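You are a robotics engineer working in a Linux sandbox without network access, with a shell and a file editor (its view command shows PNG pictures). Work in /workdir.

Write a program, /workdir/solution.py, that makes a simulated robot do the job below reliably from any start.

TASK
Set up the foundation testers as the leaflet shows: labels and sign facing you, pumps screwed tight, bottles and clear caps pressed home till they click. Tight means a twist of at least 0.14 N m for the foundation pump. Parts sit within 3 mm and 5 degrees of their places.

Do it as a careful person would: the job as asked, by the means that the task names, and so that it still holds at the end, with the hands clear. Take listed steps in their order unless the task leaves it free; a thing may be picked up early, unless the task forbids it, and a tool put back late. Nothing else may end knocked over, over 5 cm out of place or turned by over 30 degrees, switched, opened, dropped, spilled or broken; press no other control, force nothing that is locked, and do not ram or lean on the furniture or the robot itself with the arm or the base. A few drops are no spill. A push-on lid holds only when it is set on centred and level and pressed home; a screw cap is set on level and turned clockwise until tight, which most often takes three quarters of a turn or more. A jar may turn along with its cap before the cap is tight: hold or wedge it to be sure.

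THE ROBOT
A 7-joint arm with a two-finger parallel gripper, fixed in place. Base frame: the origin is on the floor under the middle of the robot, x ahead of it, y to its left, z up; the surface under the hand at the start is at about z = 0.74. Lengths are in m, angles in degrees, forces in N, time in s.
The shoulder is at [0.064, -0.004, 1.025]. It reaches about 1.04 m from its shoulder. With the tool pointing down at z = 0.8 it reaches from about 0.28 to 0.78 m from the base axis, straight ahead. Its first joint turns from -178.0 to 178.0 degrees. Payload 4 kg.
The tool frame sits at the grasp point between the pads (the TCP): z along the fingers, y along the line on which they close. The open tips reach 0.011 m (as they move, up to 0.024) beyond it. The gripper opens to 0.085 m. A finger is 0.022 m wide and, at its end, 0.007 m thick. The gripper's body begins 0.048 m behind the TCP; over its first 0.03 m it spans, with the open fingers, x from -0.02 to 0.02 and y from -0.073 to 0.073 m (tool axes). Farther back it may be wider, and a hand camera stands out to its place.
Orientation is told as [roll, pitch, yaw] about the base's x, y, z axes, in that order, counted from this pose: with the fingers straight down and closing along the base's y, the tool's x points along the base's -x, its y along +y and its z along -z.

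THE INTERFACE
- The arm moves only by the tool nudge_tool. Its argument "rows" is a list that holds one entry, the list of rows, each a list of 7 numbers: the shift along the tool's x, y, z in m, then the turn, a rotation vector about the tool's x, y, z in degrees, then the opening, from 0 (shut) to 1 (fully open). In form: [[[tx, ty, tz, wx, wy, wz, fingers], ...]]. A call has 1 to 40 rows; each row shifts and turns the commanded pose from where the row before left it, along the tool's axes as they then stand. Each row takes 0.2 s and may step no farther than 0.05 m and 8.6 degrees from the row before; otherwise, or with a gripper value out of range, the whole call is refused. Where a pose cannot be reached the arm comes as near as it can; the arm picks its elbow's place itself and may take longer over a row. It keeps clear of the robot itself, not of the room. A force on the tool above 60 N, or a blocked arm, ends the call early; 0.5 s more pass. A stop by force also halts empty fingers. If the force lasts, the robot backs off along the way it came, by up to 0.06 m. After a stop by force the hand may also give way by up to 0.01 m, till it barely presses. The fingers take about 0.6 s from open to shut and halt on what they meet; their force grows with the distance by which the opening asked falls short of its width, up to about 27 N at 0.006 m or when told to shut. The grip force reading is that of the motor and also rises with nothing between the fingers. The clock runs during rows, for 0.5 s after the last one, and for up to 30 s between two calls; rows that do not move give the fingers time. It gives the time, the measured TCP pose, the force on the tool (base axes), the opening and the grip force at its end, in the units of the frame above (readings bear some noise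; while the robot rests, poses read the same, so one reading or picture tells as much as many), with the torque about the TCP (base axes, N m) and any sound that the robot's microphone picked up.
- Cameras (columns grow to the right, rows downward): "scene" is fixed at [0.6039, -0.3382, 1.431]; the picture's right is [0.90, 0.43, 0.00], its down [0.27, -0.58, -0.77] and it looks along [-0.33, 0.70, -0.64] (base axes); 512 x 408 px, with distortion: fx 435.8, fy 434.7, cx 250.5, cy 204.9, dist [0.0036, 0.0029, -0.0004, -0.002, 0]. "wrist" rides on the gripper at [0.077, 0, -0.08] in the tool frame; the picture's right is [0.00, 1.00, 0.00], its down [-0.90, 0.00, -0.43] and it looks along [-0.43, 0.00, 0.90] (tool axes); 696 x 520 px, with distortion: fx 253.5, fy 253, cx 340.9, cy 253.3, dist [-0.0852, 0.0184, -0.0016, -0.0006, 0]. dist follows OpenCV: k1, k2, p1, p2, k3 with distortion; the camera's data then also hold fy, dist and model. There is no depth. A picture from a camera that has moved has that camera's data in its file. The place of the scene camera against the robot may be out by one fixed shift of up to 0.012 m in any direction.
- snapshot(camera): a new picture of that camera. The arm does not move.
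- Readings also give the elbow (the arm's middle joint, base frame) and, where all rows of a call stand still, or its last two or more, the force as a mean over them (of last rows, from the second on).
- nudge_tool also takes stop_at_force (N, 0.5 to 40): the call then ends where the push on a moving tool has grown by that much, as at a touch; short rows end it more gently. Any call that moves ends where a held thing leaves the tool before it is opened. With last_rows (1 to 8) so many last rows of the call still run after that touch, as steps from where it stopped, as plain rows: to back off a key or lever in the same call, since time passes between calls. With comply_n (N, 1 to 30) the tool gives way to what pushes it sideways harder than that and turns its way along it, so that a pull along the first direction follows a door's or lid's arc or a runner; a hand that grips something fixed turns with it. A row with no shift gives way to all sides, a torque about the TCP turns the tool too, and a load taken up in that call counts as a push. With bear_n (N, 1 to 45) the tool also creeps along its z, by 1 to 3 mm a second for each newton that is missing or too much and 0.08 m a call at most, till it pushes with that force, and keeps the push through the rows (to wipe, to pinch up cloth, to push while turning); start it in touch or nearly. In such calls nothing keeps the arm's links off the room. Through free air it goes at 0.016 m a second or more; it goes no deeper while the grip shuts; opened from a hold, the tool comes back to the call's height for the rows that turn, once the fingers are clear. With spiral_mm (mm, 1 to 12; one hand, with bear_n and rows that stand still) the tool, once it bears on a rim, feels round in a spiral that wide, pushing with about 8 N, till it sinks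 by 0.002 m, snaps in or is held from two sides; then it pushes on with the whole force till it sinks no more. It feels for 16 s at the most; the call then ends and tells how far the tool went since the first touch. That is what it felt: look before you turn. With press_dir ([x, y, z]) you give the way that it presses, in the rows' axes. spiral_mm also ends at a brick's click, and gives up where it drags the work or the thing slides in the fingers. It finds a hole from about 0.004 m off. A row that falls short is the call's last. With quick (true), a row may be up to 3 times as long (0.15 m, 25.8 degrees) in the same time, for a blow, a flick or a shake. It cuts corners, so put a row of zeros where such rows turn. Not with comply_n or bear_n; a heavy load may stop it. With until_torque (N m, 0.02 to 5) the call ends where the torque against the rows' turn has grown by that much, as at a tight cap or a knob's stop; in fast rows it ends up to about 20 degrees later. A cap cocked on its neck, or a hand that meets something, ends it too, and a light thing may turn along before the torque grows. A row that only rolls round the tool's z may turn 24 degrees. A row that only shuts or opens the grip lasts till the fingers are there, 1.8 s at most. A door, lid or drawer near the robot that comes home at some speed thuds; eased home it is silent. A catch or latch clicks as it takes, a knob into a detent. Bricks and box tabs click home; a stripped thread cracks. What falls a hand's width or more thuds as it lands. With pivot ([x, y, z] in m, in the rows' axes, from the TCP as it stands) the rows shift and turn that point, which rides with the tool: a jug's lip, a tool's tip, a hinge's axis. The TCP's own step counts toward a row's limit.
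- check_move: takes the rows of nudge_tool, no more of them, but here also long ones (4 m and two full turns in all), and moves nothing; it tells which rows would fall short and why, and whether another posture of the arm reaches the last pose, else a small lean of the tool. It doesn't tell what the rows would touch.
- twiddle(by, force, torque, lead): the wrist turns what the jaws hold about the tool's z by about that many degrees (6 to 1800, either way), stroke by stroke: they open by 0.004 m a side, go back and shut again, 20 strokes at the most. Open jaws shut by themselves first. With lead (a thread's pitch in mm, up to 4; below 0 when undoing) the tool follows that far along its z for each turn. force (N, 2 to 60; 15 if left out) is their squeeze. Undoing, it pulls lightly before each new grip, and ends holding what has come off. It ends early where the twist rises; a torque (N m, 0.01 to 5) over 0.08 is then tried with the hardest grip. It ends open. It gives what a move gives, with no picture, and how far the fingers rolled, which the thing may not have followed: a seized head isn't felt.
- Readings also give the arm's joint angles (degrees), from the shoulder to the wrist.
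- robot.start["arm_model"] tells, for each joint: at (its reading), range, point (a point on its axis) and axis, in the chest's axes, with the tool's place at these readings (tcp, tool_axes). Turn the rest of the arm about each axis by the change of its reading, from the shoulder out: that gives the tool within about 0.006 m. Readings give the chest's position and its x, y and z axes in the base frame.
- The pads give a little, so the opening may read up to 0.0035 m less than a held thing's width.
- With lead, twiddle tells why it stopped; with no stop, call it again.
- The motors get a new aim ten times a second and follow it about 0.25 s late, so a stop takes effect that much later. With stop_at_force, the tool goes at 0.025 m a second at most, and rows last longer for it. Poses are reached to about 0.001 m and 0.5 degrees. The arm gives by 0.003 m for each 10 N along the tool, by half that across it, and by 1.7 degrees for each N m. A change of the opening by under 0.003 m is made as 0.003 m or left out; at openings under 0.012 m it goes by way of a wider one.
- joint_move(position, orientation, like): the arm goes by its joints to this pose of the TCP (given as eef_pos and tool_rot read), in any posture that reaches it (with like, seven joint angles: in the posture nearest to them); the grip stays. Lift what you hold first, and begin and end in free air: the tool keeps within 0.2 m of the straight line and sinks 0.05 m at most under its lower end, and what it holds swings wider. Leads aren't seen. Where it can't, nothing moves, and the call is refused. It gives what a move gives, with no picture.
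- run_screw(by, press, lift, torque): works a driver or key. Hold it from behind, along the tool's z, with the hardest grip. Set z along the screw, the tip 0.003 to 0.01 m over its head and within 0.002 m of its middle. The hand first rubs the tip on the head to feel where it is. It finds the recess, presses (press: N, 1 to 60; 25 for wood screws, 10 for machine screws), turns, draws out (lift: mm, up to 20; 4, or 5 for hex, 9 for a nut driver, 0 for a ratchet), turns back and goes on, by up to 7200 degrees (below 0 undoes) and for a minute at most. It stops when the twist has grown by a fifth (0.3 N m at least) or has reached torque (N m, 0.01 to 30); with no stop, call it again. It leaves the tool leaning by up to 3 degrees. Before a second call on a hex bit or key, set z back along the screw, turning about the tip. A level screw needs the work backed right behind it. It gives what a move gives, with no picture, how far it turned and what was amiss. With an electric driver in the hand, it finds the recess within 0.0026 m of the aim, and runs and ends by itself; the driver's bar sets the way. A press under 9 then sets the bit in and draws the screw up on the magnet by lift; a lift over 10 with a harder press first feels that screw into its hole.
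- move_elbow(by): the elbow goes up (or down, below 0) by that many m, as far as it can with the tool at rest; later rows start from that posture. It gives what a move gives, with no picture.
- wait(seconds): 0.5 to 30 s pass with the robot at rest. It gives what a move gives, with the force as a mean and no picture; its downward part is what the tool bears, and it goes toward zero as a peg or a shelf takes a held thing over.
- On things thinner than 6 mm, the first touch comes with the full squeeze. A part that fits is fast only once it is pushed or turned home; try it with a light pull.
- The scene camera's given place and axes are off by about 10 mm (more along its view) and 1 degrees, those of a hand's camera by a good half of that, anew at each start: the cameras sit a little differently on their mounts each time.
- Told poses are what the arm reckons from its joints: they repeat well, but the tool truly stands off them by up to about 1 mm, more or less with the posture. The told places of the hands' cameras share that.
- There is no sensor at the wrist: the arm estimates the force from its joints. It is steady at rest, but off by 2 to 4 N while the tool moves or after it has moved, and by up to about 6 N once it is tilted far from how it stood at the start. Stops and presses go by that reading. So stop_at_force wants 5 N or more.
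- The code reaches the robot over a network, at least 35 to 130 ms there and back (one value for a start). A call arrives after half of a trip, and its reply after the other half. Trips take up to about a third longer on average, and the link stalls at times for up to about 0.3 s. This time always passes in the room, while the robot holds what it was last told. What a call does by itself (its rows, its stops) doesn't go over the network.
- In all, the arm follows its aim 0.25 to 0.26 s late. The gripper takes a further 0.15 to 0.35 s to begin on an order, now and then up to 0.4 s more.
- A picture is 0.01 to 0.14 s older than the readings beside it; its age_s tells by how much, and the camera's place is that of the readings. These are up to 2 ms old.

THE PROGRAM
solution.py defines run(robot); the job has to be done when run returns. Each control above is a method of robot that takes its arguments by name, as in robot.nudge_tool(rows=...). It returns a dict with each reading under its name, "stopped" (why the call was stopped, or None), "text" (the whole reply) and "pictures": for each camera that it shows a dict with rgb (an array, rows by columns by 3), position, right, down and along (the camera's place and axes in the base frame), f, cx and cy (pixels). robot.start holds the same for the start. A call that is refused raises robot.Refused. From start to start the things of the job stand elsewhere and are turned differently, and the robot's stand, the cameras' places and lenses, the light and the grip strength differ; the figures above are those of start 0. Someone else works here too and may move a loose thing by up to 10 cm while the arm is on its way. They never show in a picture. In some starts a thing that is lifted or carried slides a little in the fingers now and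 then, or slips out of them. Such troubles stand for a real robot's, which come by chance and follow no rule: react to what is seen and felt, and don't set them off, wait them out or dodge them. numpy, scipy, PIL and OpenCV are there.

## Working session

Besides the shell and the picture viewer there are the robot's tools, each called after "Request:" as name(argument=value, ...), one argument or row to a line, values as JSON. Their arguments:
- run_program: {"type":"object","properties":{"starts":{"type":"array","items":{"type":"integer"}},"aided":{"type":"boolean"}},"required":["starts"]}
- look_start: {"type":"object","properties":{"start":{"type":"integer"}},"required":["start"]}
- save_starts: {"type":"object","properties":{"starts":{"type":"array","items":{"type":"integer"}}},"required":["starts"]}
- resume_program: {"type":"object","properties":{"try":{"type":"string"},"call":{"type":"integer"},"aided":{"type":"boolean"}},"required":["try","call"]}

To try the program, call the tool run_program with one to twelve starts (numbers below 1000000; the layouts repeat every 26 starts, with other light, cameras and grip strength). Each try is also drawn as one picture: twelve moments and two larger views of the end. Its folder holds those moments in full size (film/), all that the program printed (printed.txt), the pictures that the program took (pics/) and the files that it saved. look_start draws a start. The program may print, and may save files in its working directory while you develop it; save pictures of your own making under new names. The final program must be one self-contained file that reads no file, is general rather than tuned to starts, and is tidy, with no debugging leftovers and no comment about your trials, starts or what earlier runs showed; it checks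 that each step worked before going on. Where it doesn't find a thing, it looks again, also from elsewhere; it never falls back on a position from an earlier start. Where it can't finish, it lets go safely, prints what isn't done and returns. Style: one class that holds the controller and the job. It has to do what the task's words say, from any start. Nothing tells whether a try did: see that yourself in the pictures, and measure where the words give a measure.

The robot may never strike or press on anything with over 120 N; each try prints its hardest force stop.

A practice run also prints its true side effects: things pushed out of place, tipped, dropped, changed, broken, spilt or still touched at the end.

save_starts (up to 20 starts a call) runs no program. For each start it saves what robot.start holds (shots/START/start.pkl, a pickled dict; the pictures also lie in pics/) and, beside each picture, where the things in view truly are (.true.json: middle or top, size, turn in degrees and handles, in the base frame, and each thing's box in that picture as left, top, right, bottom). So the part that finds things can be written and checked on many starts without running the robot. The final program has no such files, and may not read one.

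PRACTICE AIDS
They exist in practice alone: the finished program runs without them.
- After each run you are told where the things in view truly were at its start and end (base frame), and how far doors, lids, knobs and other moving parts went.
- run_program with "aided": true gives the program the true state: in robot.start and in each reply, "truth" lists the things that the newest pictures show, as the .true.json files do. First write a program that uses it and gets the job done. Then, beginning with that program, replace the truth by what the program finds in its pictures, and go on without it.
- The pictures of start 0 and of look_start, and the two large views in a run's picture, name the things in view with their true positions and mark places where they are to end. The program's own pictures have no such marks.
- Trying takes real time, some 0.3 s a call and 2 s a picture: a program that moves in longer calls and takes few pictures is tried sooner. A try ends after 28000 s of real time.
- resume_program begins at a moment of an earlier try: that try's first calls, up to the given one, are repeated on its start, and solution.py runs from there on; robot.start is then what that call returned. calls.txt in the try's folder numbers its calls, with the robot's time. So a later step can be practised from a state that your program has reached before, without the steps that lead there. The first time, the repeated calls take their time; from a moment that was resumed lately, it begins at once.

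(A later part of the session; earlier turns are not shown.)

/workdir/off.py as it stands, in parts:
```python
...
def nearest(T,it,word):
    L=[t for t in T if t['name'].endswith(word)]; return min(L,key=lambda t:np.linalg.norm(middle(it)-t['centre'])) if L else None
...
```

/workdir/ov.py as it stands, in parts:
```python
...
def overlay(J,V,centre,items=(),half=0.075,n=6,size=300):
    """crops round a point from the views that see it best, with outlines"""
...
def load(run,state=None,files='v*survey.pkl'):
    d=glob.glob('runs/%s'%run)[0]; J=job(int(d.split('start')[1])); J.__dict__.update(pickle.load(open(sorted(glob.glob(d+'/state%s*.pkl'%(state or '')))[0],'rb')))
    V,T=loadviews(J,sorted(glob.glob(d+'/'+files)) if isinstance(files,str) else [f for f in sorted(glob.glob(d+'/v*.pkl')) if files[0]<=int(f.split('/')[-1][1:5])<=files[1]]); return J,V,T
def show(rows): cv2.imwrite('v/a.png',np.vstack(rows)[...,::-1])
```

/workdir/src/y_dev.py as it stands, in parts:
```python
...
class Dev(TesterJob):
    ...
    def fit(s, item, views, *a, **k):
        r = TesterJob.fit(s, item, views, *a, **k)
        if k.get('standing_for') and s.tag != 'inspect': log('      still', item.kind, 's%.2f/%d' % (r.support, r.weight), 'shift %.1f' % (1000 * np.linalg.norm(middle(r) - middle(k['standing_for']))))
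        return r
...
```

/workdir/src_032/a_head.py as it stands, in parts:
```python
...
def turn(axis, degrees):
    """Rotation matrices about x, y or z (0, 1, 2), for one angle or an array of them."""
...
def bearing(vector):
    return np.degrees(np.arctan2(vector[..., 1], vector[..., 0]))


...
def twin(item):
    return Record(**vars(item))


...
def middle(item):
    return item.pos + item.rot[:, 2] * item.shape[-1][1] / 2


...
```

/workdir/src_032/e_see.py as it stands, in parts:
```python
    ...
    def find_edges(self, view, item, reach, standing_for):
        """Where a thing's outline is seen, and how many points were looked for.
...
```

```bash
cd /workdir; cat src/y_dev.py src/z_truth.py; cat x8.py x13.py x14.py; cat ov.py t21.py ed.py dr.sh lg.sh sb.sh mt.py; ls runs | tail -30; df -h /workdir | tail -1
```

```text
import pickle, time, traceback
np.set_printoptions(precision=4, suppress=True, linewidth=200)
LOG = open('log.txt', 'w')
def log(*a): print(*a, file=LOG, flush=True)
class Spy:
    def __init__(s, r): s.r = r; s.n = 0
    def __getattr__(s, n):
        f = getattr(s.r, n)
        if n in ('start', 'Refused'): return f
        def g(**k):
            s.n += 1
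            try: o = f(**k)
            except s.r.Refused as e:
                s.n -= 1; log('      REFUSED', n, e, np.round(k.get('like', 0))); raise
            ex = [l[:150] for l in o['text'].split('\n') if not l.startswith(('t:', 'eef', 'tool_rot', 'contact_f', 'wrist_t', 'width', 'gripper_f', 'joint', 'elbow', 'chest', 'truth', 'mean force', 'stops so'))]
            if n != 'snapshot' and (ex or 'bear_n' in k): log('      #%d %s %s z=%.4f F=%s w=%.4f' % (s.n, n, {a: b for a, b in k.items() if a not in ('rows', 'position', 'orientation', 'like')}, o['eef_pos'][2], o['contact_force'], o['width']), ex)
            if n == 'joint_move' and np.abs(np.array(k["like"]) - o["joint angles"]).max() > 25: log("      jm like", np.round(k["like"]), "got", o["joint angles"])
            if 'heard' in o['text'] and n == 'snapshot': log('      heard', o['text'][-80:])
            if n == 'snapshot': s.truth = o.get('truth') or []
            return o
        return g
class Dev(TesterJob):
    SAVE = True
    def __init__(s, robot):
        TesterJob.__init__(s, Spy(robot)); s.T = {}; s.tag = ''
        if robot.start['t'] > 0: s.opening = s.width if robot.start['gripper_force'] < 5 else 0
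    def snapshot(s):
        pic = s.robot.snapshot(camera='wrist')['pictures']['wrist']; v = s.hand_view(pic); v.n = s.robot.n
        s.remember()
        if s.SAVE: pickle.dump(dict(pic=pic, p=s.pos, R=s.rot, width=s.width, truth=s.robot.truth, tag=s.tag, mount=s.mount_error, gain=s.red_gain), open('v%04d_%s.pkl' % (s.robot.n, s.tag), 'wb'))
        return v
    def remember(s):
        for t in s.robot.truth:
            s.T = {k: u for k, u in s.T.items() if not (u['name'] == t['name'] and (np.linalg.norm(np.subtract(u['centre'], t['centre'])) < 0.01 or not t['name'].endswith(('pump', 'cap'))))}
            s.T[(t['name'], tuple(t['centre']))] = t
    def versus(s, it, T=None):
        L = [t for t in (T or s.T.values()) if t['name'].endswith(it.kind)]
        if not L: return it.kind + ' ?'
        t = min(L, key=lambda t: np.linalg.norm(middle(it) - t['centre'])); d = (t['centre'] - middle(it)) @ s.tray.rot * 1000
        h = bearing(it.rot[:, 0 if stands(it) else 2])
        return '%s%s%s d(%.1f,%.1f,%.1f) y%.0f t%d s%.2f/%d' % (it.kind[:3], '^' * upright(it).item() + 'v' * int(it.rot[2, 2] < -.5), (it.shade or '?')[0] + '=' + t['name'].split()[1][0] + '%.2f' % np.percentile(it.tones or [9], 20) if it.kind == 'bottle' else '', *d, wrap(h - t['yaw']), t['tilt'], getattr(it, 'support', 0), getattr(it, 'weight', 0))
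    def peek(s, it, tag):
        s.tag = tag; s.snapshot()
        if s.load: it = thing(it.kind, s.pos + s.rot @ s.load.pos, s.rot @ s.load.rot)
        log('   ', tag, '#%d' % s.robot.n, s.versus(it, s.robot.truth))
    def survey(s):
        s.tag = 'survey'; s.T = {}; t0 = time.time(); TesterJob.survey(s)
        rk = [t for t in s.T.values() if t['name'] == 'pump rack']
        log('survey #%d t=%.0f (%.0fs) gain %.2f tray sup %.2f yaw %.2f' % (s.robot.n, s.reply['t'], time.time() - t0, s.red_gain, s.tray.support, bearing(s.tray.rot[:, 0])), s.tray.pos, np.round(s.mount_error * ([1000] * 3 + [57.3] * 3), 1))
        for t in s.T.values():
            k = t['name'].split()[-1]
            if k in LENGTH and not any(p.kind == k and np.linalg.norm(middle(p) - t['centre']) < 0.008 for p in s.loose + s.fitted): log('  UNFOUND', k, np.round((t['centre'] - s.tray.pos) @ s.tray.rot, 3), 'tilt', t['tilt'], 'yaw', t['yaw'])
        for it in [s.rack, s.rest, s.sign] + s.loose: log('     ', s.versus(it), np.round((middle(it) - s.tray.pos) @ s.tray.rot, 3)[:2])
    def confirm(s, part):
        s.tag = 'confirm'; log('  confirm #%d' % s.robot.n, 'astray' * part.astray, s.versus(part), np.round((middle(part) - s.tray.pos) @ s.tray.rot, 3)); TesterJob.confirm(s, part); s.tag = 'survey'
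    def drag(s, part):
        log('  drag #%d' % s.robot.n); TesterJob.drag(s, part); s.peek(part, 'dragged')
    def inspect(s, part):
        s.tag = 'inspect'; TesterJob.inspect(s, part); log('  inspect #%d' % s.robot.n, s.versus(part, s.robot.truth))
    def look_round(s, part):
        s.tag = 'round'; v = TesterJob.look_round(s, part); log('  round #%d n=%d' % (s.robot.n, len(v)), s.versus(part, s.robot.truth)); return v
    def inspect_sign(s):
        s.tag = 'sign'; log('  sign before', s.versus(s.sign)); TesterJob.inspect_sign(s); log('  sign seen #%d' % s.robot.n, s.versus(s.sign, s.robot.truth))
    def end_fullness(s, v, cap, end):
        r = TesterJob.end_fullness(v, cap, end); log('      sharp', v.n, end, '%.3f' % r); return r
    def print_on_face(s, v, b, rot):
        r = TesterJob.print_on_face(s, v, b, rot); log('      print', v.n, '%.1f' % (r * 1000)); return r
    def find_label(s, b):
        r = TesterJob.find_label(s, b); log('  label', r, s.versus(b, s.robot.truth)); return r
    def fit(s, item, views, *a, **k):
        r = TesterJob.fit(s, item, views, *a, **k)
        if k.get('standing_for') and s.tag != 'inspect': log('      still', item.kind, 's%.2f/%d' % (r.support, r.weight), 'shift %.1f' % (1000 * np.linalg.norm(middle(r) - middle(k['standing_for']))))
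        return r
    def take(s, g):
        s.tag = 'take'; log('  take #%d t=%.0f' % (s.robot.n, s.reply['t']), g.load.item.kind, 'cost %.1f lean %s open %.3f' % (g.cost, getattr(g, 'lean', '-'), g.opening), np.round(g.posture)); TesterJob.take(s, g)
    def carry(s, r):
        TesterJob.carry(s, r); log('  carry cost %.1f w %.4f' % (getattr(r, 'cost', 0), s.width), np.round(r.posture)); s.peek(s.load.item, 'held')
    def let_go(s, r):
        it = s.load.item; log('  let go at %s' % np.round((s.pos - r.pos) @ s.tray.rot * 1000, 1)); TesterJob.let_go(s, r); s.peek(it, 'left')
    def fit_next(s, kind):
        log('== %s #%d t=%.0f' % (kind, s.robot.n, s.reply['t'])); s.dump()
        try: TesterJob.fit_next(s, kind)
        except RuntimeError as e:
            log('!! SETBACK #%d' % s.robot.n, e); raise
    def dump(s):
        pickle.dump({k: v for k, v in s.__dict__.items() if k not in ('robot', 'reply')}, open('state%04d.pkl' % s.robot.n, 'wb'))
    def restore(s, f):
        d = pickle.load(open(f, 'rb'))
        for k in ('pos', 'rot', 'angles', 'width', 'force'): d.pop(k, 0)
        s.__dict__.update(d)

def truth_world(J,things,rack=None,flip=()):
    T={t['name']:t for t in things}
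    rk=rack or T['pump rack']; S=turn(2,rk['yaw']+90.)
    J.rack=thing('rack',np.r_[rk['centre'][:2],0.74],S)
    J.tray=thing('tray',J.rack.pos+S@[0.0362,0.2355,0],S)
    sg=T['tester sign']; G=turn(2,sg['yaw']+90.)
    J.sign=thing('sign',np.r_[sg['centre'][:2],0.744],G); J.rest=thing('rest',np.r_[sg['centre'][:2],0.74],G)
    lf=T.get('leaflet'); foot=(S.T@(lf['centre']-J.tray.pos))*[1,1,0]-[0.0965,0,0] if lf else np.array([0.152,0,0])
    J.surroundings=[thing('leaflet',J.at(*foot)+S@turn(1,27.)@[0.05,0,0],S@turn(1,27.),((0,0.30,0.05,0.21),)),
                    thing('next',J.at(0.1,-0.6),S,((0,0.075,0.4,0.23),)),thing('posts',J.at(-0.13,-0.43),S,((0,0.19,0.07,0.025),))]
    J.loose=[]
    for i,t in enumerate(things):
        k={'bottle':'bottle','pump':'pump','cap':'cap'}.get(t['name'].split()[-1])
        if k:
            h=t['yaw']+(-90 if k=='pump' else 0)+(180 if i in flip and k!='bottle' else 0); R=lying(float(h))
            p=thing(k,np.r_[t['centre'][:2],0.74+RADIUS[k]]-R[:,2]*LENGTH[k]/2,R); p.name=t['name']; J.loose.append(p)
def run(robot):
    Dev(robot).do_job()
MOST_SETBACKS = 3
class Dropper(Dev):
    def maybe(s, p):
        if s.load and s.load.item.kind != 'sign' and s.drops < 7 and s.setbacks < 1 and s.rng.random() < p:
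            s.drops += 1; it = s.load.item
            log('  DROP #%d' % s.robot.n, it.kind, 'from', np.round((s.pos + s.rot @ s.load.pos - s.tray.pos) @ s.tray.rot, 3), 'tilt %.0f' % np.degrees(np.arccos((s.rot @ s.load.rot)[2, 2])))
            s.set_opening(s.load.width + 0.015); s.set_opening(0)
    def swing(s, *a): Dev.swing(s, *a); s.maybe(0.13)
    def take(s, g): Dev.take(s, g); s.maybe(0.13)
def run(robot):
    J = Dropper(robot); J.drops = 0; J.rng = np.random.default_rng(int(abs(robot.start['pictures']['wrist']['rgb'].sum()))); J.do_job()
def run(robot):
    J=Dev(robot); J.restore('/workdir/runs/032_start87/state0227.pkl'); J.hold_here(); J.opening=FULL_OPENING
    b=[p for p in J.loose if p.kind=='bottle'][0]; J.inspect(b); g=J.plan_shift(b)[0]
    log(g.load.pos, g.lean, g.cost, g.load.width)
    J.travel(g.pos+g.hover*UP,g.rot,g.posture); J.set_opening(g.opening); J.peek(b,'hover')
    J.move(g.pos,stop_at_force=12); log(J.reply['text']); log((J.pos-g.pos)@g.rot, angle_between(J.rot,g.rot)); J.peek(b,'down')
    J.set_opening(0); log(J.reply['text']); J.peek(b,'shut')
    J.send([STILL]*5); log(J.reply['text']); J.rise(0.03,step=.01); log(J.reply['text']); J.peek(b,'up')
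from off import *
def overlay(J,V,centre,items=(),half=0.075,n=6,size=300):
    """crops round a point from the views that see it best, with outlines"""
    ims=[]
    for v in sorted(V,key=lambda v:np.linalg.norm(v.pos-centre)):
        c=project(v,np.array(centre)); r=half*v.focal[0]/np.linalg.norm(v.pos-centre)
        if not(20<c[0]<676 and 10<c[1]<345) or v.hidden[int(c[1]),int(c[0])]: continue
        k=size/2/r; M=np.array([[k,0,size/2-k*c[0]],[0,k,size/2-k*c[1]]])
        im=cv2.warpAffine(v.rgb,M,(size,size),flags=cv2.INTER_CUBIC).clip(0,255).astype(np.uint8)
        for it in items:
            for p in project(v,outline(v,it,3)[0])@M[:,:2].T+M[:,2]: cv2.circle(im,tuple(int(x) for x in np.clip(p,-99,999)),1,(255,0,0),-1)
        ims.append(im)
    ims=(ims+[np.zeros((size,size,3),np.uint8)]*n)[:n]
    return np.hstack(ims)
def load(run,state=None,files='v*survey.pkl'):
    d=glob.glob('runs/%s'%run)[0]; J=job(int(d.split('start')[1])); J.__dict__.update(pickle.load(open(sorted(glob.glob(d+'/state%s*.pkl'%(state or '')))[0],'rb')))
    V,T=loadviews(J,sorted(glob.glob(d+'/'+files)) if isinstance(files,str) else [f for f in sorted(glob.glob(d+'/v*.pkl')) if files[0]<=int(f.split('/')[-1][1:5])<=files[1]]); return J,V,T
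def show(rows): cv2.imwrite('v/a.png',np.vstack(rows)[...,::-1])
from ov import *
def test(run,kind,state,files):
    J,V,T=load(run,state,files)
    for it in J.obstacles()+[J.table]: it.astray=False
    J.loose=[p for p in J.loose if p.weight>47]
    t=time.time(); rows=[]
    for S in J.strays(kind,V):
        for p in S[:3]:
            n=nearest(T,p,kind)
            print(run,kind,'%.0fs'%(time.time()-t),len(S),'sup %.2f w %d'%(p.support,p.weight),np.round((middle(p)-J.tray.pos)@J.tray.rot,3),'tilt %.0f'%np.degrees(np.arccos(p.rot[2,2])),'err',np.round((n['centre']-middle(p))*1000,1),n['tilt'])
        rows.append(overlay(J,V,middle(S[0]),[S[0]],n=5,size=220))
    return rows
if __name__=='__main__':
    show(test('028_start52','bottle','0118',(78,118))+test('031_start21','pump',None,'v*survey.pkl'))
def sub(f,a,b,n=1):
    s=open(f).read(); assert s.count(a)>=1,(f,a); open(f,'w').write(s.replace(a,b) if n==0 else s.replace(a,b,n))
def between(f,a,b,new):
    s=open(f).read(); i=s.index(a); j=s.index(b,i) if b else len(s); open(f,'w').write(s[:i]+new+s[j:])
A,B,C,D,E_,F,G=('src/%s.py'%n for n in 'a_head b_geom c_motion d_plan e_see f_look g_job'.split())
Y='src/y_dev.py'
#!/bin/bash
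for s in "${@:2}"; do echo "#### $s"; grep -E "DROP|UNFOUND|SETBACK|confirm|drag " runs/$1_start$s/log.txt | grep -v "slipped out" | sed 's/  */ /g; s/!! SETBACK/!!/' | uniq | cut -c1-110; done
#!/bin/bash
# compact log: lg.sh run [from] [to]
cat runs/$1*/log.txt | grep -vE "^      (rac|res|sig|bot|pum|cap|print|sharp)" | sed -e "s/stopped in row [0-9]*: the force on the tool changed.*/TOUCH/" -e "s/nudge_tool //" -e "s/'//g" -e 's/  */ /g' | sed -n "${2:-1},${3:-1000}p" | cut -c1-${4:-190}
#!/bin/bash
# lines before each setback
./lg.sh $1 1 2000 ${3:-130} | grep -vE "^survey|let go|^ still ra" | grep -B${2:-4} SETBACK | uniq
import pickle,sys,glob,numpy as np,cv2
def mont(files,crop=None,scale=1,cols=3,out='v/a.png'):
    ims=[]
    for f in files:
        im=pickle.load(open(f,'rb'))['pic']['rgb']
        if crop: im=im[crop[1]:crop[3],crop[0]:crop[2]]
        im=cv2.resize(im,None,fx=scale,fy=scale,interpolation=cv2.INTER_CUBIC).copy()
        cv2.putText(im,f.split('/')[-2][-7:]+' '+f.split('/')[-1][:-4],(3,14),0,0.45,(255,255,0),1); ims.append(im)
    while len(ims)%cols: ims.append(ims[0]*0)
    cv2.imwrite(out,np.vstack([np.hstack(ims[i:i+cols]) for i in range(0,len(ims),cols)])[...,::-1])
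if __name__=='__main__':
    crop=eval(sys.argv[1]); fs=[sorted(glob.glob('runs/%s*/v%04d_*.pkl'%(a.split(':')[0],int(a.split(':')[1]))))[0] for a in sys.argv[4:]]
    mont(fs,crop,float(sys.argv[2]),int(sys.argv[3]))
028_start66
028_start74
028_start77
029_start74
030_start61
031_start10
031_start11
031_start12
031_start21
031_start3
031_start4
031_start5
031_start8
032_start100
032_start102
032_start103
032_start78
032_start81
032_start87
032_start92
032_start99
033_start87
034_start105
034_start106
034_start108
034_start109
034_start110
034_start111
034_start112
034_start114
/dev/vda        252G   13G   69G  15% /
```

```bash
cd /workdir; cat off.py; ./dr.sh 034 110 114 | head -60; grep -n "inspect" runs/034_start110/log.txt | head; grep -n "inspect" runs/034_start114/log.txt | head
```

```text
import pickle,time,json,glob,sys
exec(compile(''.join(open(f).read() for f in sorted(glob.glob('src/[a-x]_*.py'))+['src/z_truth.py']),'all','exec'))
open('all','w').write(''.join(open(f).read() for f in sorted(glob.glob('src/[a-x]_*.py'))+['src/z_truth.py']))
np.set_printoptions(precision=4, suppress=True, linewidth=200)
def loadviews(J,F):
    V=[];T={}
    for f in F:
        d=pickle.load(open(f,'rb')); J.pos,J.rot,J.width=d['p'],d['R'],d.get('width',0.085); V.append(J.hand_view(d['pic']))
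        for t in d['truth'] or []: T[(t['name'],tuple(t['centre']))]=t
    return V,list(T.values())
def job(s): return TesterJob(Record(start=pickle.load(open(f'shots/{s%26}/start.pkl','rb'))))
def nearest(T,it,word):
    L=[t for t in T if t['name'].endswith(word)]; return min(L,key=lambda t:np.linalg.norm(middle(it)-t['centre'])) if L else None
def saved(s):
    J=job(s); d,V,T=pickle.load(open(f'v/s{s}.pkl','rb')); J.__dict__.update(d); return J,V,T
SS=(0,1,2,7,9,14,16,20,22,25)
#### 110
 DROP #71 bottle from [-0.042 -0.072 0.083] tilt 6
 DROP #207 bottle from [-0.011 0.065 0.078] tilt 0
!! #324 the bottle did not click home
!! #356 the bottle does not stand where it was left
 confirm #397 cap d(-0.7,0.0,0.0) y-178 t90 s0.70/47 [0.019 0.13 0.016]
 confirm #440 astray bot^?=m9.00 d(-1.9,-65.9,0.5) y95 t0 s0.51/23 [-0.01 0.001 0.048]
 UNFOUND bottle [-0.017 0.071 0.052] tilt 164 yaw 134.0
 DROP #514 cap from [-0.187 -0.107 0.086] tilt 90
 UNFOUND bottle [-0.017 0.071 0.052] tilt 164 yaw 134.0
#### 114
!! #53 the bottle is not where it was seen
 DROP #268 bottle from [-0.062 -0.108 0.116] tilt 3
 confirm #314 cap d(1.7,-0.2,0.0) y-179 t90 s0.67/53 [-0.095 0.263 0.016]
 confirm #322 cap d(1.2,-0.8,0.0) y-90 t90 s0.62/42 [-0.079 -0.104 0.016]
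!! #409 the bottle did not click home
!! #467 the bottle does not stand where it was left
 confirm #505 bot?=i9.00 d(-301.3,-126.2,30.0) y-90 t180 s1.00/23 [0.291 0.192 0.018]
 UNFOUND bottle [-0.01 0.066 0.048] tilt 180 yaw 135.0
 DROP #650 cap from [-0.008 -0.235 0.11 ] tilt 0
 confirm #692 bot?=m9.00 d(-45.5,175.0,31.0) y-1 t0 s0.65/48 [ 0.034 -0.241 0.018]
 confirm #698 astray cap^ d(0.5,-1.4,-0.5) y-123 t0 s0.60/25 [-0.008 -0.233 0.083]
 UNFOUND bottle [-0.015 0.066 0.049] tilt 171 yaw 135.0
 DROP #746 cap from [ 0.081 -0.182 0.097] tilt 63
 confirm #788 cap d(-0.4,-1.8,0.0) y88 t90 s0.75/51 [-0.059 -0.099 0.016]
 confirm #794 bot?=i9.00 d(-290.5,-126.4,31.0) y90 t171 s1.00/30 [0.276 0.192 0.018]
 UNFOUND bottle [-0.015 0.066 0.049] tilt 171 yaw 135.0
15:  inspect #35 boti=i-0.10 d(-0.1,0.4,0.0) y0 t90 s0.80/245
48:  inspect #114 botm=m-1.38 d(0.0,1.4,0.0) y0 t90 s0.79/138
73:  inspect #168 boti=i-0.08 d(0.7,0.6,0.0) y-27 t90 s0.91/240
105:  inspect #235 boti=i-0.17 d(0.1,2.7,0.0) y-2 t90 s0.86/206
179:  inspect #449 pum d(-0.2,1.0,0.0) y90 t90 s0.77/185
200:  inspect #506 cap d(0.6,0.9,0.0) y-179 t90 s0.79/60
220:  inspect #542 cap d(-0.5,0.7,0.0) y-91 t90 s0.72/59
30:  inspect #97 botm=m-1.02 d(0.7,-0.8,0.0) y0 t90 s0.77/150
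53:  inspect #155 both=h-0.63 d(0.3,0.1,0.0) y23 t90 s0.84/159
76:  inspect #209 boti=i-0.06 d(1.0,-0.8,0.0) y1 t90 s0.91/216
84:  inspect #229 boti=i-0.10 d(0.3,-0.7,0.0) y0 t90 s0.91/216
119:  inspect #331 boti=i0.05 d(1.6,0.5,0.0) y180 t90 s0.88/146
186:  inspect #512 pum d(0.7,-0.7,0.0) y90 t90 s0.71/75
205:  inspect #560 pum d(0.3,-0.0,0.0) y90 t90 s0.81/229
213:  inspect #583 pum d(-0.1,-0.6,0.0) y90 t90 s0.81/229
234:  inspect #641 cap d(0.3,0.3,0.0) y179 t90 s0.67/71
265:  inspect #738 cap d(-1.0,-0.7,0.0) y180 t90 s0.79/99
```

```bash
cd /workdir; ./lg.sh 034_start110 85 150 150; echo; ./lg.sh 034_start114 100 135 150; grep -n "bot" runs/034_start110/log.txt | sed -n 1,40p | cut -c1-120 | tail -22
```

```text
 #317 {bear_n: 26} z=0.8119 F=[-6.8, -3.2, 24.8] w=0.0360 []
 let go at [ 0.1 0.9 -0.1]
 left #320 bot^i=i-0.17 d(-0.2,0.6,-0.5) y-90 t180 s0.86/206
 #322 {stop_at_force: 10} z=0.8529 F=[1.9, 2.1, 2.0] w=0.0000 ["TOUCH
 #323 {bear_n: 36} z=0.8529 F=[-4.9, -4.5, 36.0] w=0.0000 []
!! SETBACK #324 the bottle did not click home
survey #344 t=786 (43s) gain 1.00 tray sup 0.91 yaw 45.11 [0.5531 0.3609 0.74 ] [ 4.1 0.5 6.1 0.4 -0.3 0. ]
== bottle #344 t=786
 still bottle s0.18/-31 shift 0.6
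!! SETBACK #356 the bottle does not stand where it was left
 confirm #397 cap d(-0.7,0.0,0.0) y-178 t90 s0.70/47 [0.019 0.13 0.016]
 #400 {stop_at_force: 20} z=0.8415 F=[2.9, 1.8, 3.1] w=0.0849 ["TOUCH
 confirm #440 astray bot^?=m9.00 d(-1.9,-65.9,0.5) y95 t0 s0.51/23 [-0.01 0.001 0.048]
 still bottle s0.61/17 shift 5.0
survey #443 t=1054 (145s) gain 1.00 tray sup 0.91 yaw 45.11 [0.5531 0.3609 0.74 ] [ 4.1 0.5 6.1 0.4 -0.3 0. ]
 UNFOUND bottle [-0.017 0.071 0.052] tilt 164 yaw 134.0
== pump #443 t=1054
 inspect #449 pum d(-0.2,1.0,0.0) y90 t90 s0.77/185
 take #449 t=1073 pump cost 6.2 lean 45.0 open 0.046 [ 41. 59. 0. 67. 57. 52. -106.]
 still pump s0.99/63 shift 0.4
 carry cost 4.4 w 0.0251 [34. 68. 0. 35. 42. 94. 67.]
 held #460 pum^ d(0.4,-0.8,0.4) y165 t0 s0.00/0
 still rack s1.00/56 shift 0.5
 #467 {stop_at_force: 6} z=0.8269 F=[1.5, 2.5, 2.8] w=0.0251 ["TOUCH
 let go at [ 0. 0.3 -1.1]
 left #470 pum^ d(-0.3,-0.4,-0.7) y165 t0 s0.77/185
 take #470 t=1112 pump cost 0.6 lean 0.0 open 0.066 [15. 55. 0. 45. -0. 80. 0.]
 carry cost 0.3 w 0.0251 [30. 47. 0. 57. -0. 75. 0.]
 held #478 pum^ d(0.1,-0.1,-1.1) y165 t0 s0.00/0
 #486 {stop_at_force: 6} z=0.8510 F=[-1.7, 0.0, 3.3] w=0.0251 ["TOUCH
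 #494 {bear_n: 5} z=0.8504 F=[0.8, 3.5, 4.3] w=0.0251 []
 #495 twiddle {by: 1200, force: 25, lead: 3.0, torque: 0.26} z=0.8437 F=[3.0, -0.8, 3.2] w=0.0384 [fingers rolled: 860.0, strokes: 7, stopped: the twi
 #496 twiddle {by: 360, force: 25, lead: 3.0, torque: 0.26} z=0.8440 F=[0.8, 0.8, 4.3] w=0.0384 [fingers rolled: 2.0, strokes: 2, stopped: the twist a
 let go at [-1.7 0.7 -6.2]
 left #499 pum^ d(-0.5,1.1,0.3) y-16 t0 s0.77/185
== cap #499 t=1245
 inspect #506 cap d(0.6,0.9,0.0) y-179 t90 s0.79/60
 take #506 t=1263 cap cost 0.3 lean -10.0 open 0.052 [ 6. 39. 0. 93. 2. 38. -10.]
 still cap s1.00/44 shift 2.2
 DROP #514 cap from [-0.187 -0.107 0.086] tilt 90
!! SETBACK #516 the cap slipped out of the fingers
survey #536 t=1323 (64s) gain 1.00 tray sup 0.91 yaw 45.11 [0.5531 0.3609 0.74 ] [ 4.1 0.5 6.1 0.4 -0.3 0. ]
 UNFOUND bottle [-0.017 0.071 0.052] tilt 164 yaw 134.0
== cap #536 t=1323
 inspect #542 cap d(-0.5,0.7,0.0) y-91 t90 s0.72/59
 take #542 t=1357 cap cost 1.5 lean 37.0 open 0.052 [40. 49. 0. 84. 31. 73. 39.]
 still cap s0.68/18 shift 1.1
 carry cost 0.6 w 0.0313 [ 36. 73. 0. 32. 49. 97. -115.]
 held #553 cap^ d(0.4,-0.1,0.5) y-165 t0 s0.00/0
 still rack s1.00/16 shift 0.6
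 #556 {stop_at_force: 6} z=0.8371 F=[0.5, 2.1, 5.7] w=0.0313 ["TOUCH
 let go at [-0.3 0.1 -0.3]
 left #559 cap^ d(-0.5,-0.3,-0.5) y-165 t0 s0.72/59
 take #559 t=1390 cap cost 0.4 lean 0.0 open 0.072 [15. 55. 0. 43. -0. 82. 0.]
 carry cost 0.2 w 0.0313 [30. 47. 0. 56. -0. 76. 30.]
 held #567 cap^ d(0.3,-0.4,-0.3) y-165 t0 s0.00/0
 #573 {stop_at_force: 6} z=0.8746 F=[1.9, 1.7, 1.5] w=0.0313 ["TOUCH
 #575 {bear_n: 26} z=0.8576 F=[-10.9, -2.5, 25.4] w=0.0313 [heard: snap]
 let go at [-0.7 0.8 0.2]
 left #578 cap^ d(-0.5,1.1,0.5) y-166 t0 s0.72/59
== sign #578 t=1425
 sign before sig^ d(1.4,1.3,0.0) y90 t1 s0.00/0
 sign seen #588 sig^ d(-2.0,1.4,0.0) y90 t1 s0.94/89
 take #588 t=1442 sign cost 2.5 lean 0.0 open 0.043 [ 44. 65. 0. 24. -30. 91. 90.]
 still rest s1.00/44 shift 0.8
 carry cost 0.8 w 0.0028 [ 23. 62. 0. 30. -28. 99. 110.]

 left #405 bot^i=i0.05 d(0.7,-0.2,-0.5) y-90 t180 s0.88/146
 #407 {stop_at_force: 10} z=0.8529 F=[-0.6, 0.3, 0.3] w=0.0000 ["TOUCH
 #408 {bear_n: 36} z=0.8530 F=[-8.2, -5.5, 36.0] w=0.0000 []
!! SETBACK #409 the bottle did not click home
survey #452 t=992 (125s) gain 1.01 tray sup 0.96 yaw 45.06 [0.5518 0.2908 0.74 ] [-0.2 2.9 4.6 -0.2 0.1 -0.2]
== bottle #452 t=992
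 still bottle s0.05/-50 shift 2.5
!! SETBACK #467 the bottle does not stand where it was left
 confirm #505 bot?=i9.00 d(-301.3,-126.2,30.0) y-90 t180 s1.00/23 [0.291 0.192 0.018]
survey #505 t=1115 (90s) gain 1.01 tray sup 0.96 yaw 45.06 [0.5518 0.2908 0.74 ] [-0.2 2.9 4.6 -0.2 0.1 -0.2]
 UNFOUND bottle [-0.01 0.066 0.048] tilt 180 yaw 135.0
== pump #505 t=1115
 inspect #512 pum d(0.7,-0.7,0.0) y90 t90 s0.71/75
 take #512 t=1154 pump cost 5.4 lean 52.0 open 0.046 [ 31. 61. 0. 70. 33. 92. -149.]
 still pump s1.00/51 shift 0.3
 carry cost 3.2 w 0.0252 [-14. 52. 0. 65. -38. 77. -63.]
 held #525 pum^ d(-0.1,-0.1,-0.1) y165 t0 s0.00/0
 still rack s1.00/73 shift 0.4
 #530 {stop_at_force: 6} z=0.8290 F=[0.6, 1.2, 0.3] w=0.0252 ["TOUCH
 let go at [ 0. -0.2 -1.1]
 left #533 pum^ d(0.0,-0.5,-0.7) y165 t0 s0.71/75
 take #533 t=1197 pump cost 0.5 lean 0.0 open 0.066 [ 6. 46. 0. 64. -0. 70. -6.]
 carry cost 0.2 w 0.0252 [24. 43. 0. 67. -0. 70. 21.]
 held #540 pum^ d(-0.1,-0.5,-1.0) y165 t0 s0.00/0
 #545 {stop_at_force: 6} z=0.8507 F=[0.3, 1.8, 0.9] w=0.0252 ["TOUCH
 #549 {bear_n: 5} z=0.8498 F=[1.0, 0.5, 5.4] w=0.0252 []
 #550 twiddle {by: 1200, force: 25, lead: 3.0, torque: 0.26} z=0.8426 F=[0.4, 2.0, -0.8] w=0.0389 [fingers rolled: 892.0, strokes: 7, stopped: the twi
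 #551 twiddle {by: 360, force: 25, lead: 3.0, torque: 0.26} z=0.8425 F=[0.2, 0.4, -1.5] w=0.0389 [fingers rolled: 2.0, strokes: 2, stopped: the twist 
 let go at [-0.4 -0.8 -7.2]
 left #554 pum^ d(-0.1,-0.5,0.3) y-15 t0 s0.71/75
== pump #554 t=1313
 inspect #560 pum d(0.3,-0.0,0.0) y90 t90 s0.81/229
 take #560 t=1329 pump cost 0.2 lean 0.0 open 0.046 [33. 58. 0. 51. -0. 71. 77.]
 still pump s0.92/65 shift 0.4
 carry cost 1.0 w 0.0252 [29. 36. 0. 99. -0. 45. 91.]
 held #569 pum d(-0.9,-0.6,0.3) y91 t90 s0.00/0
47:== bottle #107 t=255
48:  inspect #114 botm=m-1.38 d(0.0,1.4,0.0) y0 t90 s0.79/138
49:  take #114 t=302 bottle cost 2.0 lean 30.0 open 0.056 [ 53.  64.   0.  45. -10.  99. -19.]
50:      still bottle s0.99/76 shift 0.8
52:    held #124 bot^?=m9.00 d(0.3,-0.1,-1.0) y180 t1 s0.00/0
56:    left #131 bot^m=m-1.38 d(-0.1,-0.9,-0.5) y-180 t0 s0.79/138
57:      still bottle s0.89/48 shift 1.0
58:  round #146 n=4 bot^m=m-1.38 d(-0.3,0.1,-0.5) y178 t0 s0.79/138
63:  label True bot^m=m-1.38 d(-0.3,0.1,-0.5) y88 t0 s0.79/138
64:  take #146 t=360 bottle cost 0.2 lean 0.0 open 0.076 [13. 50.  0. 49. -0. 81. 15.]
66:    held #154 bot^?=m9.00 d(-0.2,-0.1,0.2) y90 t0 s0.00/0
71:    left #161 bot^m=m-1.38 d(-0.5,1.1,0.5) y90 t0 s0.79/138
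72:== bottle #161 t=394
73:  inspect #168 boti=i-0.08 d(0.7,0.6,0.0) y-27 t90 s0.91/240
74:  take #168 t=420 bottle cost 1.9 lean 37.0 open 0.056 [ 51.  34.   0. 122.  89.  30.  42.]
75:      still bottle s0.99/64 shift 1.9
77:    held #180 bot^?=i9.00 d(-0.5,-0.3,-1.4) y-180 t0 s0.00/0
81:    left #186 bot^i=i-0.08 d(0.0,-0.8,-0.5) y180 t0 s0.91/240
82:      still bottle s0.98/53 shift 1.0
83:  round #199 n=4 bot^i=i-0.08 d(0.1,0.2,-0.5) y179 t0 s0.91/240
88:  label True bot^i=i-0.08 d(0.1,0.2,-0.5) y89 t0 s0.91/240
89:  take #199 t=477 bottle cost 0.2 lean 0.0 open 0.076 [12. 46.  0. 57. -0. 77.  1.]
```

```bash
cd /workdir; ls runs/034_start110/v02[23]*; ls runs/034_start114/v03[23]*; ./lg.sh 034_start110 66 84 150; ./lg.sh 034_start114 84 100 150
```

```text
runs/034_start110/v0220_survey.pkl
runs/034_start110/v0223_survey.pkl
runs/034_start110/v0226_survey.pkl
runs/034_start110/v0228_survey.pkl
runs/034_start110/v0230_survey.pkl
runs/034_start110/v0233_inspect.pkl
runs/034_start110/v0235_inspect.pkl
runs/034_start110/v0239_take.pkl
runs/034_start114/v0322_confirm.pkl
runs/034_start114/v0325_confirm.pkl
runs/034_start114/v0327_confirm.pkl
runs/034_start114/v0329_inspect.pkl
runs/034_start114/v0331_inspect.pkl
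runs/034_start114/v0334_take.pkl
 let go at [0.6 0.2 3.1]
 left #257 bot^i=i-0.17 d(0.9,1.3,-0.5) y1 t180 s0.86/206
 still bottle s0.41/0 shift 2.9
 round #270 n=4 bot^i=i-0.17 d(0.9,1.3,-0.5) y1 t180 s0.86/206
 label False bot^i=i-0.17 d(0.9,1.3,-0.5) y1 t180 s0.86/206
 take #270 t=637 bottle cost 0.1 lean 0.0 open 0.076 [12. 46. 0. 57. -0. 77. 3.]
 carry cost 0.1 w 0.0360 [15. 55. 0. 43. -0. 82. 30.]
 held #277 bot^?=i9.00 d(0.9,0.1,0.0) y-0 t179 s0.00/0
 still rack s1.00/43 shift 0.3
 #284 {stop_at_force: 6} z=0.8664 F=[-0.3, 1.0, 0.4] w=0.0360 ["TOUCH
 let go at [ 0.6 -0.3 -0.1]
 left #287 bot^i=i-0.17 d(1.0,-0.3,-0.5) y0 t180 s0.86/206
 still bottle s0.37/-7 shift 1.1
 round #300 n=4 bot^i=i-0.17 d(1.0,-0.3,-0.5) y0 t180 s0.86/206
 label True bot^i=i-0.17 d(1.0,-0.3,-0.5) y-90 t180 s0.86/206
 take #300 t=699 bottle cost 0.4 lean 0.0 open 0.076 [ 15. 55. 0. 40. -0. 86. -60.]
 carry cost 0.2 w 0.0360 [42. 46. 0. 67. 0. 67. 93.]
 held #309 bot^?=i9.00 d(-0.2,-0.9,0.1) y-90 t180 s0.00/0
 #315 {stop_at_force: 6} z=0.8193 F=[0.7, 1.4, 0.5] w=0.0360 ["TOUCH
 label False bot^i=i0.05 d(-0.3,-0.4,-0.5) y180 t180 s0.88/146
 take #361 t=813 bottle cost 0.5 lean 0.0 open 0.056 [ 7. 48. 0. 54. -0. 78. 8.]
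 carry cost 0.1 w 0.0360 [ 6. 45. 0. 63. -0. 72. 39.]
 held #369 bot^?=i9.00 d(0.5,-0.1,-0.6) y-180 t180 s0.00/0
 still rack s1.00/64 shift 0.7
 #374 {stop_at_force: 6} z=0.8657 F=[0.3, 1.9, 0.8] w=0.0360 ["TOUCH
 let go at [ 0.2 -0. 0.4]
 left #377 bot^i=i0.05 d(0.5,0.4,-0.5) y-180 t180 s0.88/146
 still bottle s0.40/-2 shift 0.6
 round #390 n=4 bot^i=i0.05 d(0.5,0.4,-0.5) y-180 t180 s0.88/146
 label True bot^i=i0.05 d(0.5,0.4,-0.5) y-90 t180 s0.88/146
 take #390 t=867 bottle cost 0.2 lean 0.0 open 0.076 [ 6. 44. 0. 61. -0. 75. 129.]
 carry cost 0.4 w 0.0360 [37. 41. 0. 79. -0. 61. 98.]
 held #398 bot^?=i9.00 d(-0.3,0.4,-0.2) y-90 t179 s0.00/0
 #402 {bear_n: 26} z=0.8117 F=[-6.7, -3.2, 24.1] w=0.0360 []
 let go at [ 0.7 0. -0.4]
 left #405 bot^i=i0.05 d(0.7,-0.2,-0.5) y-90 t180 s0.88/146
```

```bash
cd /workdir; python3 mt.py "(140,20,540,350)" 1.2 3 034_start110:233 034_start110:235 034_start110:239 034_start114:329 034_start114:331 034_start114:334
```

```text
(no output)
```

View /workdir/v/a.png

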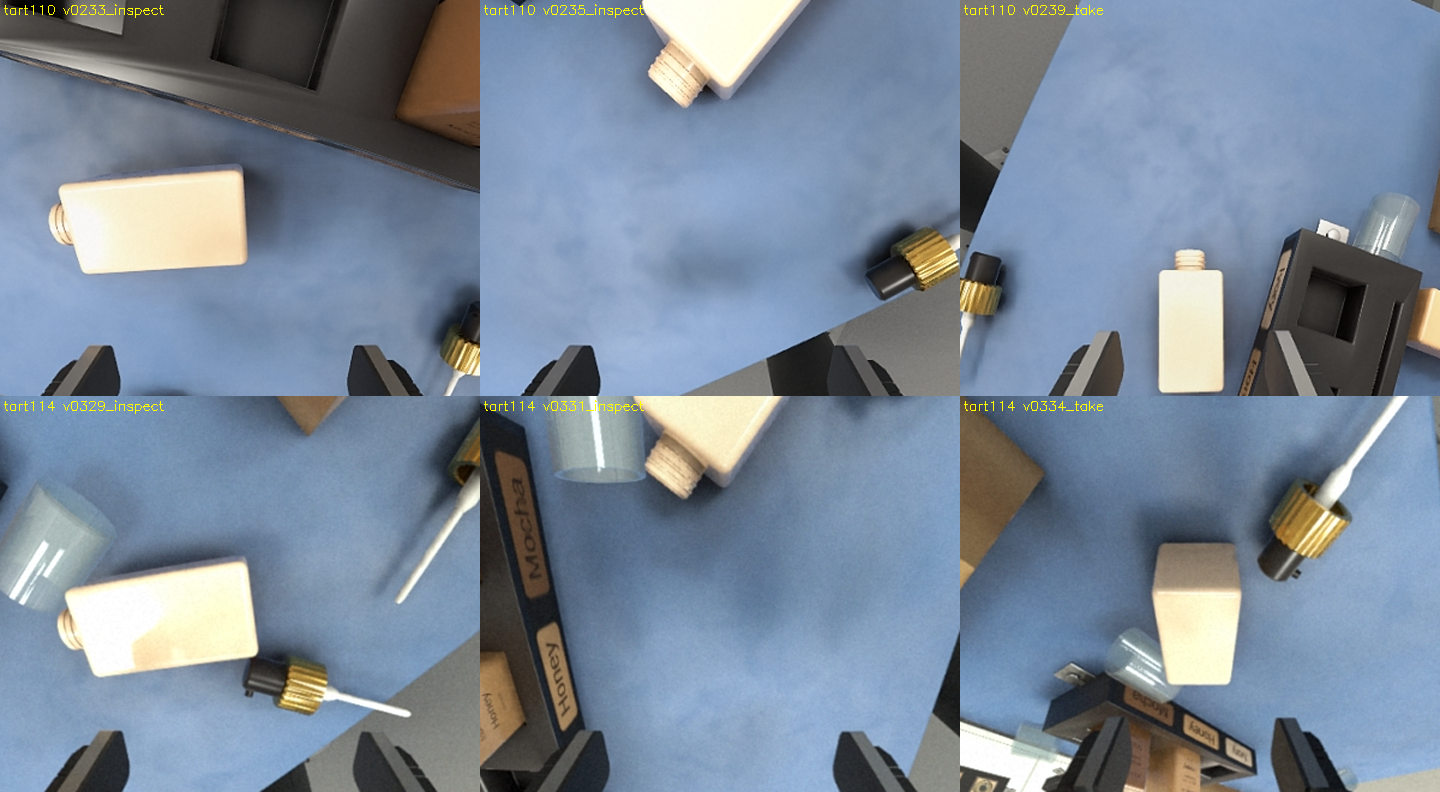

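```bash
cd /workdir; cat > t22.py <<'EOF'
from ov import *
def flip(p,about):
    q=twin(p); c=q.pos+q.rot[:,2]*about; q.rot=q.rot@turn(0,180); q.pos=c-q.rot[:,2]*about; return q
rows=[]
for run,st,fs in (('034_start110','0230',(233,235)),('034_start114','0327',(329,331))):
    J,V,T=load(run,st,fs)
    b=[p for p in J.loose if p.kind=='bottle'][0]
    n=nearest(T,b,'bottle'); print(n['yaw'],n['tilt'],bearing(b.rot[:,2]),b.astray,(n['centre']-middle(b))*1000,b.weight)
    for o in (twin(b),flip(b,0.0405),flip(b,0.033)):
        J.fit(o,V,(12,8,5,3),standing_for=b); print('  ',o.support,o.weight,np.round((n['centre']-middle(o))*1000,1),bearing(o.rot[:,2]),[ (len(e[0]),e[3]) for e in (J.find_edges(v,o,3,b) for v in V)])
        rows.append(overlay(J,V,middle(o),[o],half=0.06,n=2,size=240))
show([np.hstack(rows[:3]),np.hstack(rows[3:])])
EOF
python3 t22.py
```

```text
-25.0 90 153.60762796766429 False [-0.5838  0.3102  0.    ] 206.34
   0.45414847161572053 7.820000000000007 [-0.3  0.   0. ] 154.101782280868 [(144, np.int64(145)), (82, np.int64(84))]
   0.5 17.92 [-1.8  2.   0. ] -26.587938121894307 [(88, np.int64(153)), (33, np.int64(72))]
   0.511520737327189 19.86 [-12.3   6.6   0. ] -26.475416901422538 [(109, np.int64(159)), (47, np.int64(57))]
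98.0 90 98.42977256483614 False [-0.1509 -0.7941  0.    ] 146.18
   0.4550898203592814 5.859999999999999 [ 0.3 -0.5  0. ] 98.10499109719866 [(118, np.int64(120)), (47, np.int64(47))]
   0.5357142857142857 19.439999999999998 [0.8 1.5 0. ] -82.23801943675717 [(78, np.int64(131)), (15, np.int64(37))]
   0.547486033519553 22.820000000000007 [-1.1 14.8  0. ] -82.06580192425322 [(96, np.int64(142)), (19, np.int64(37))]
```

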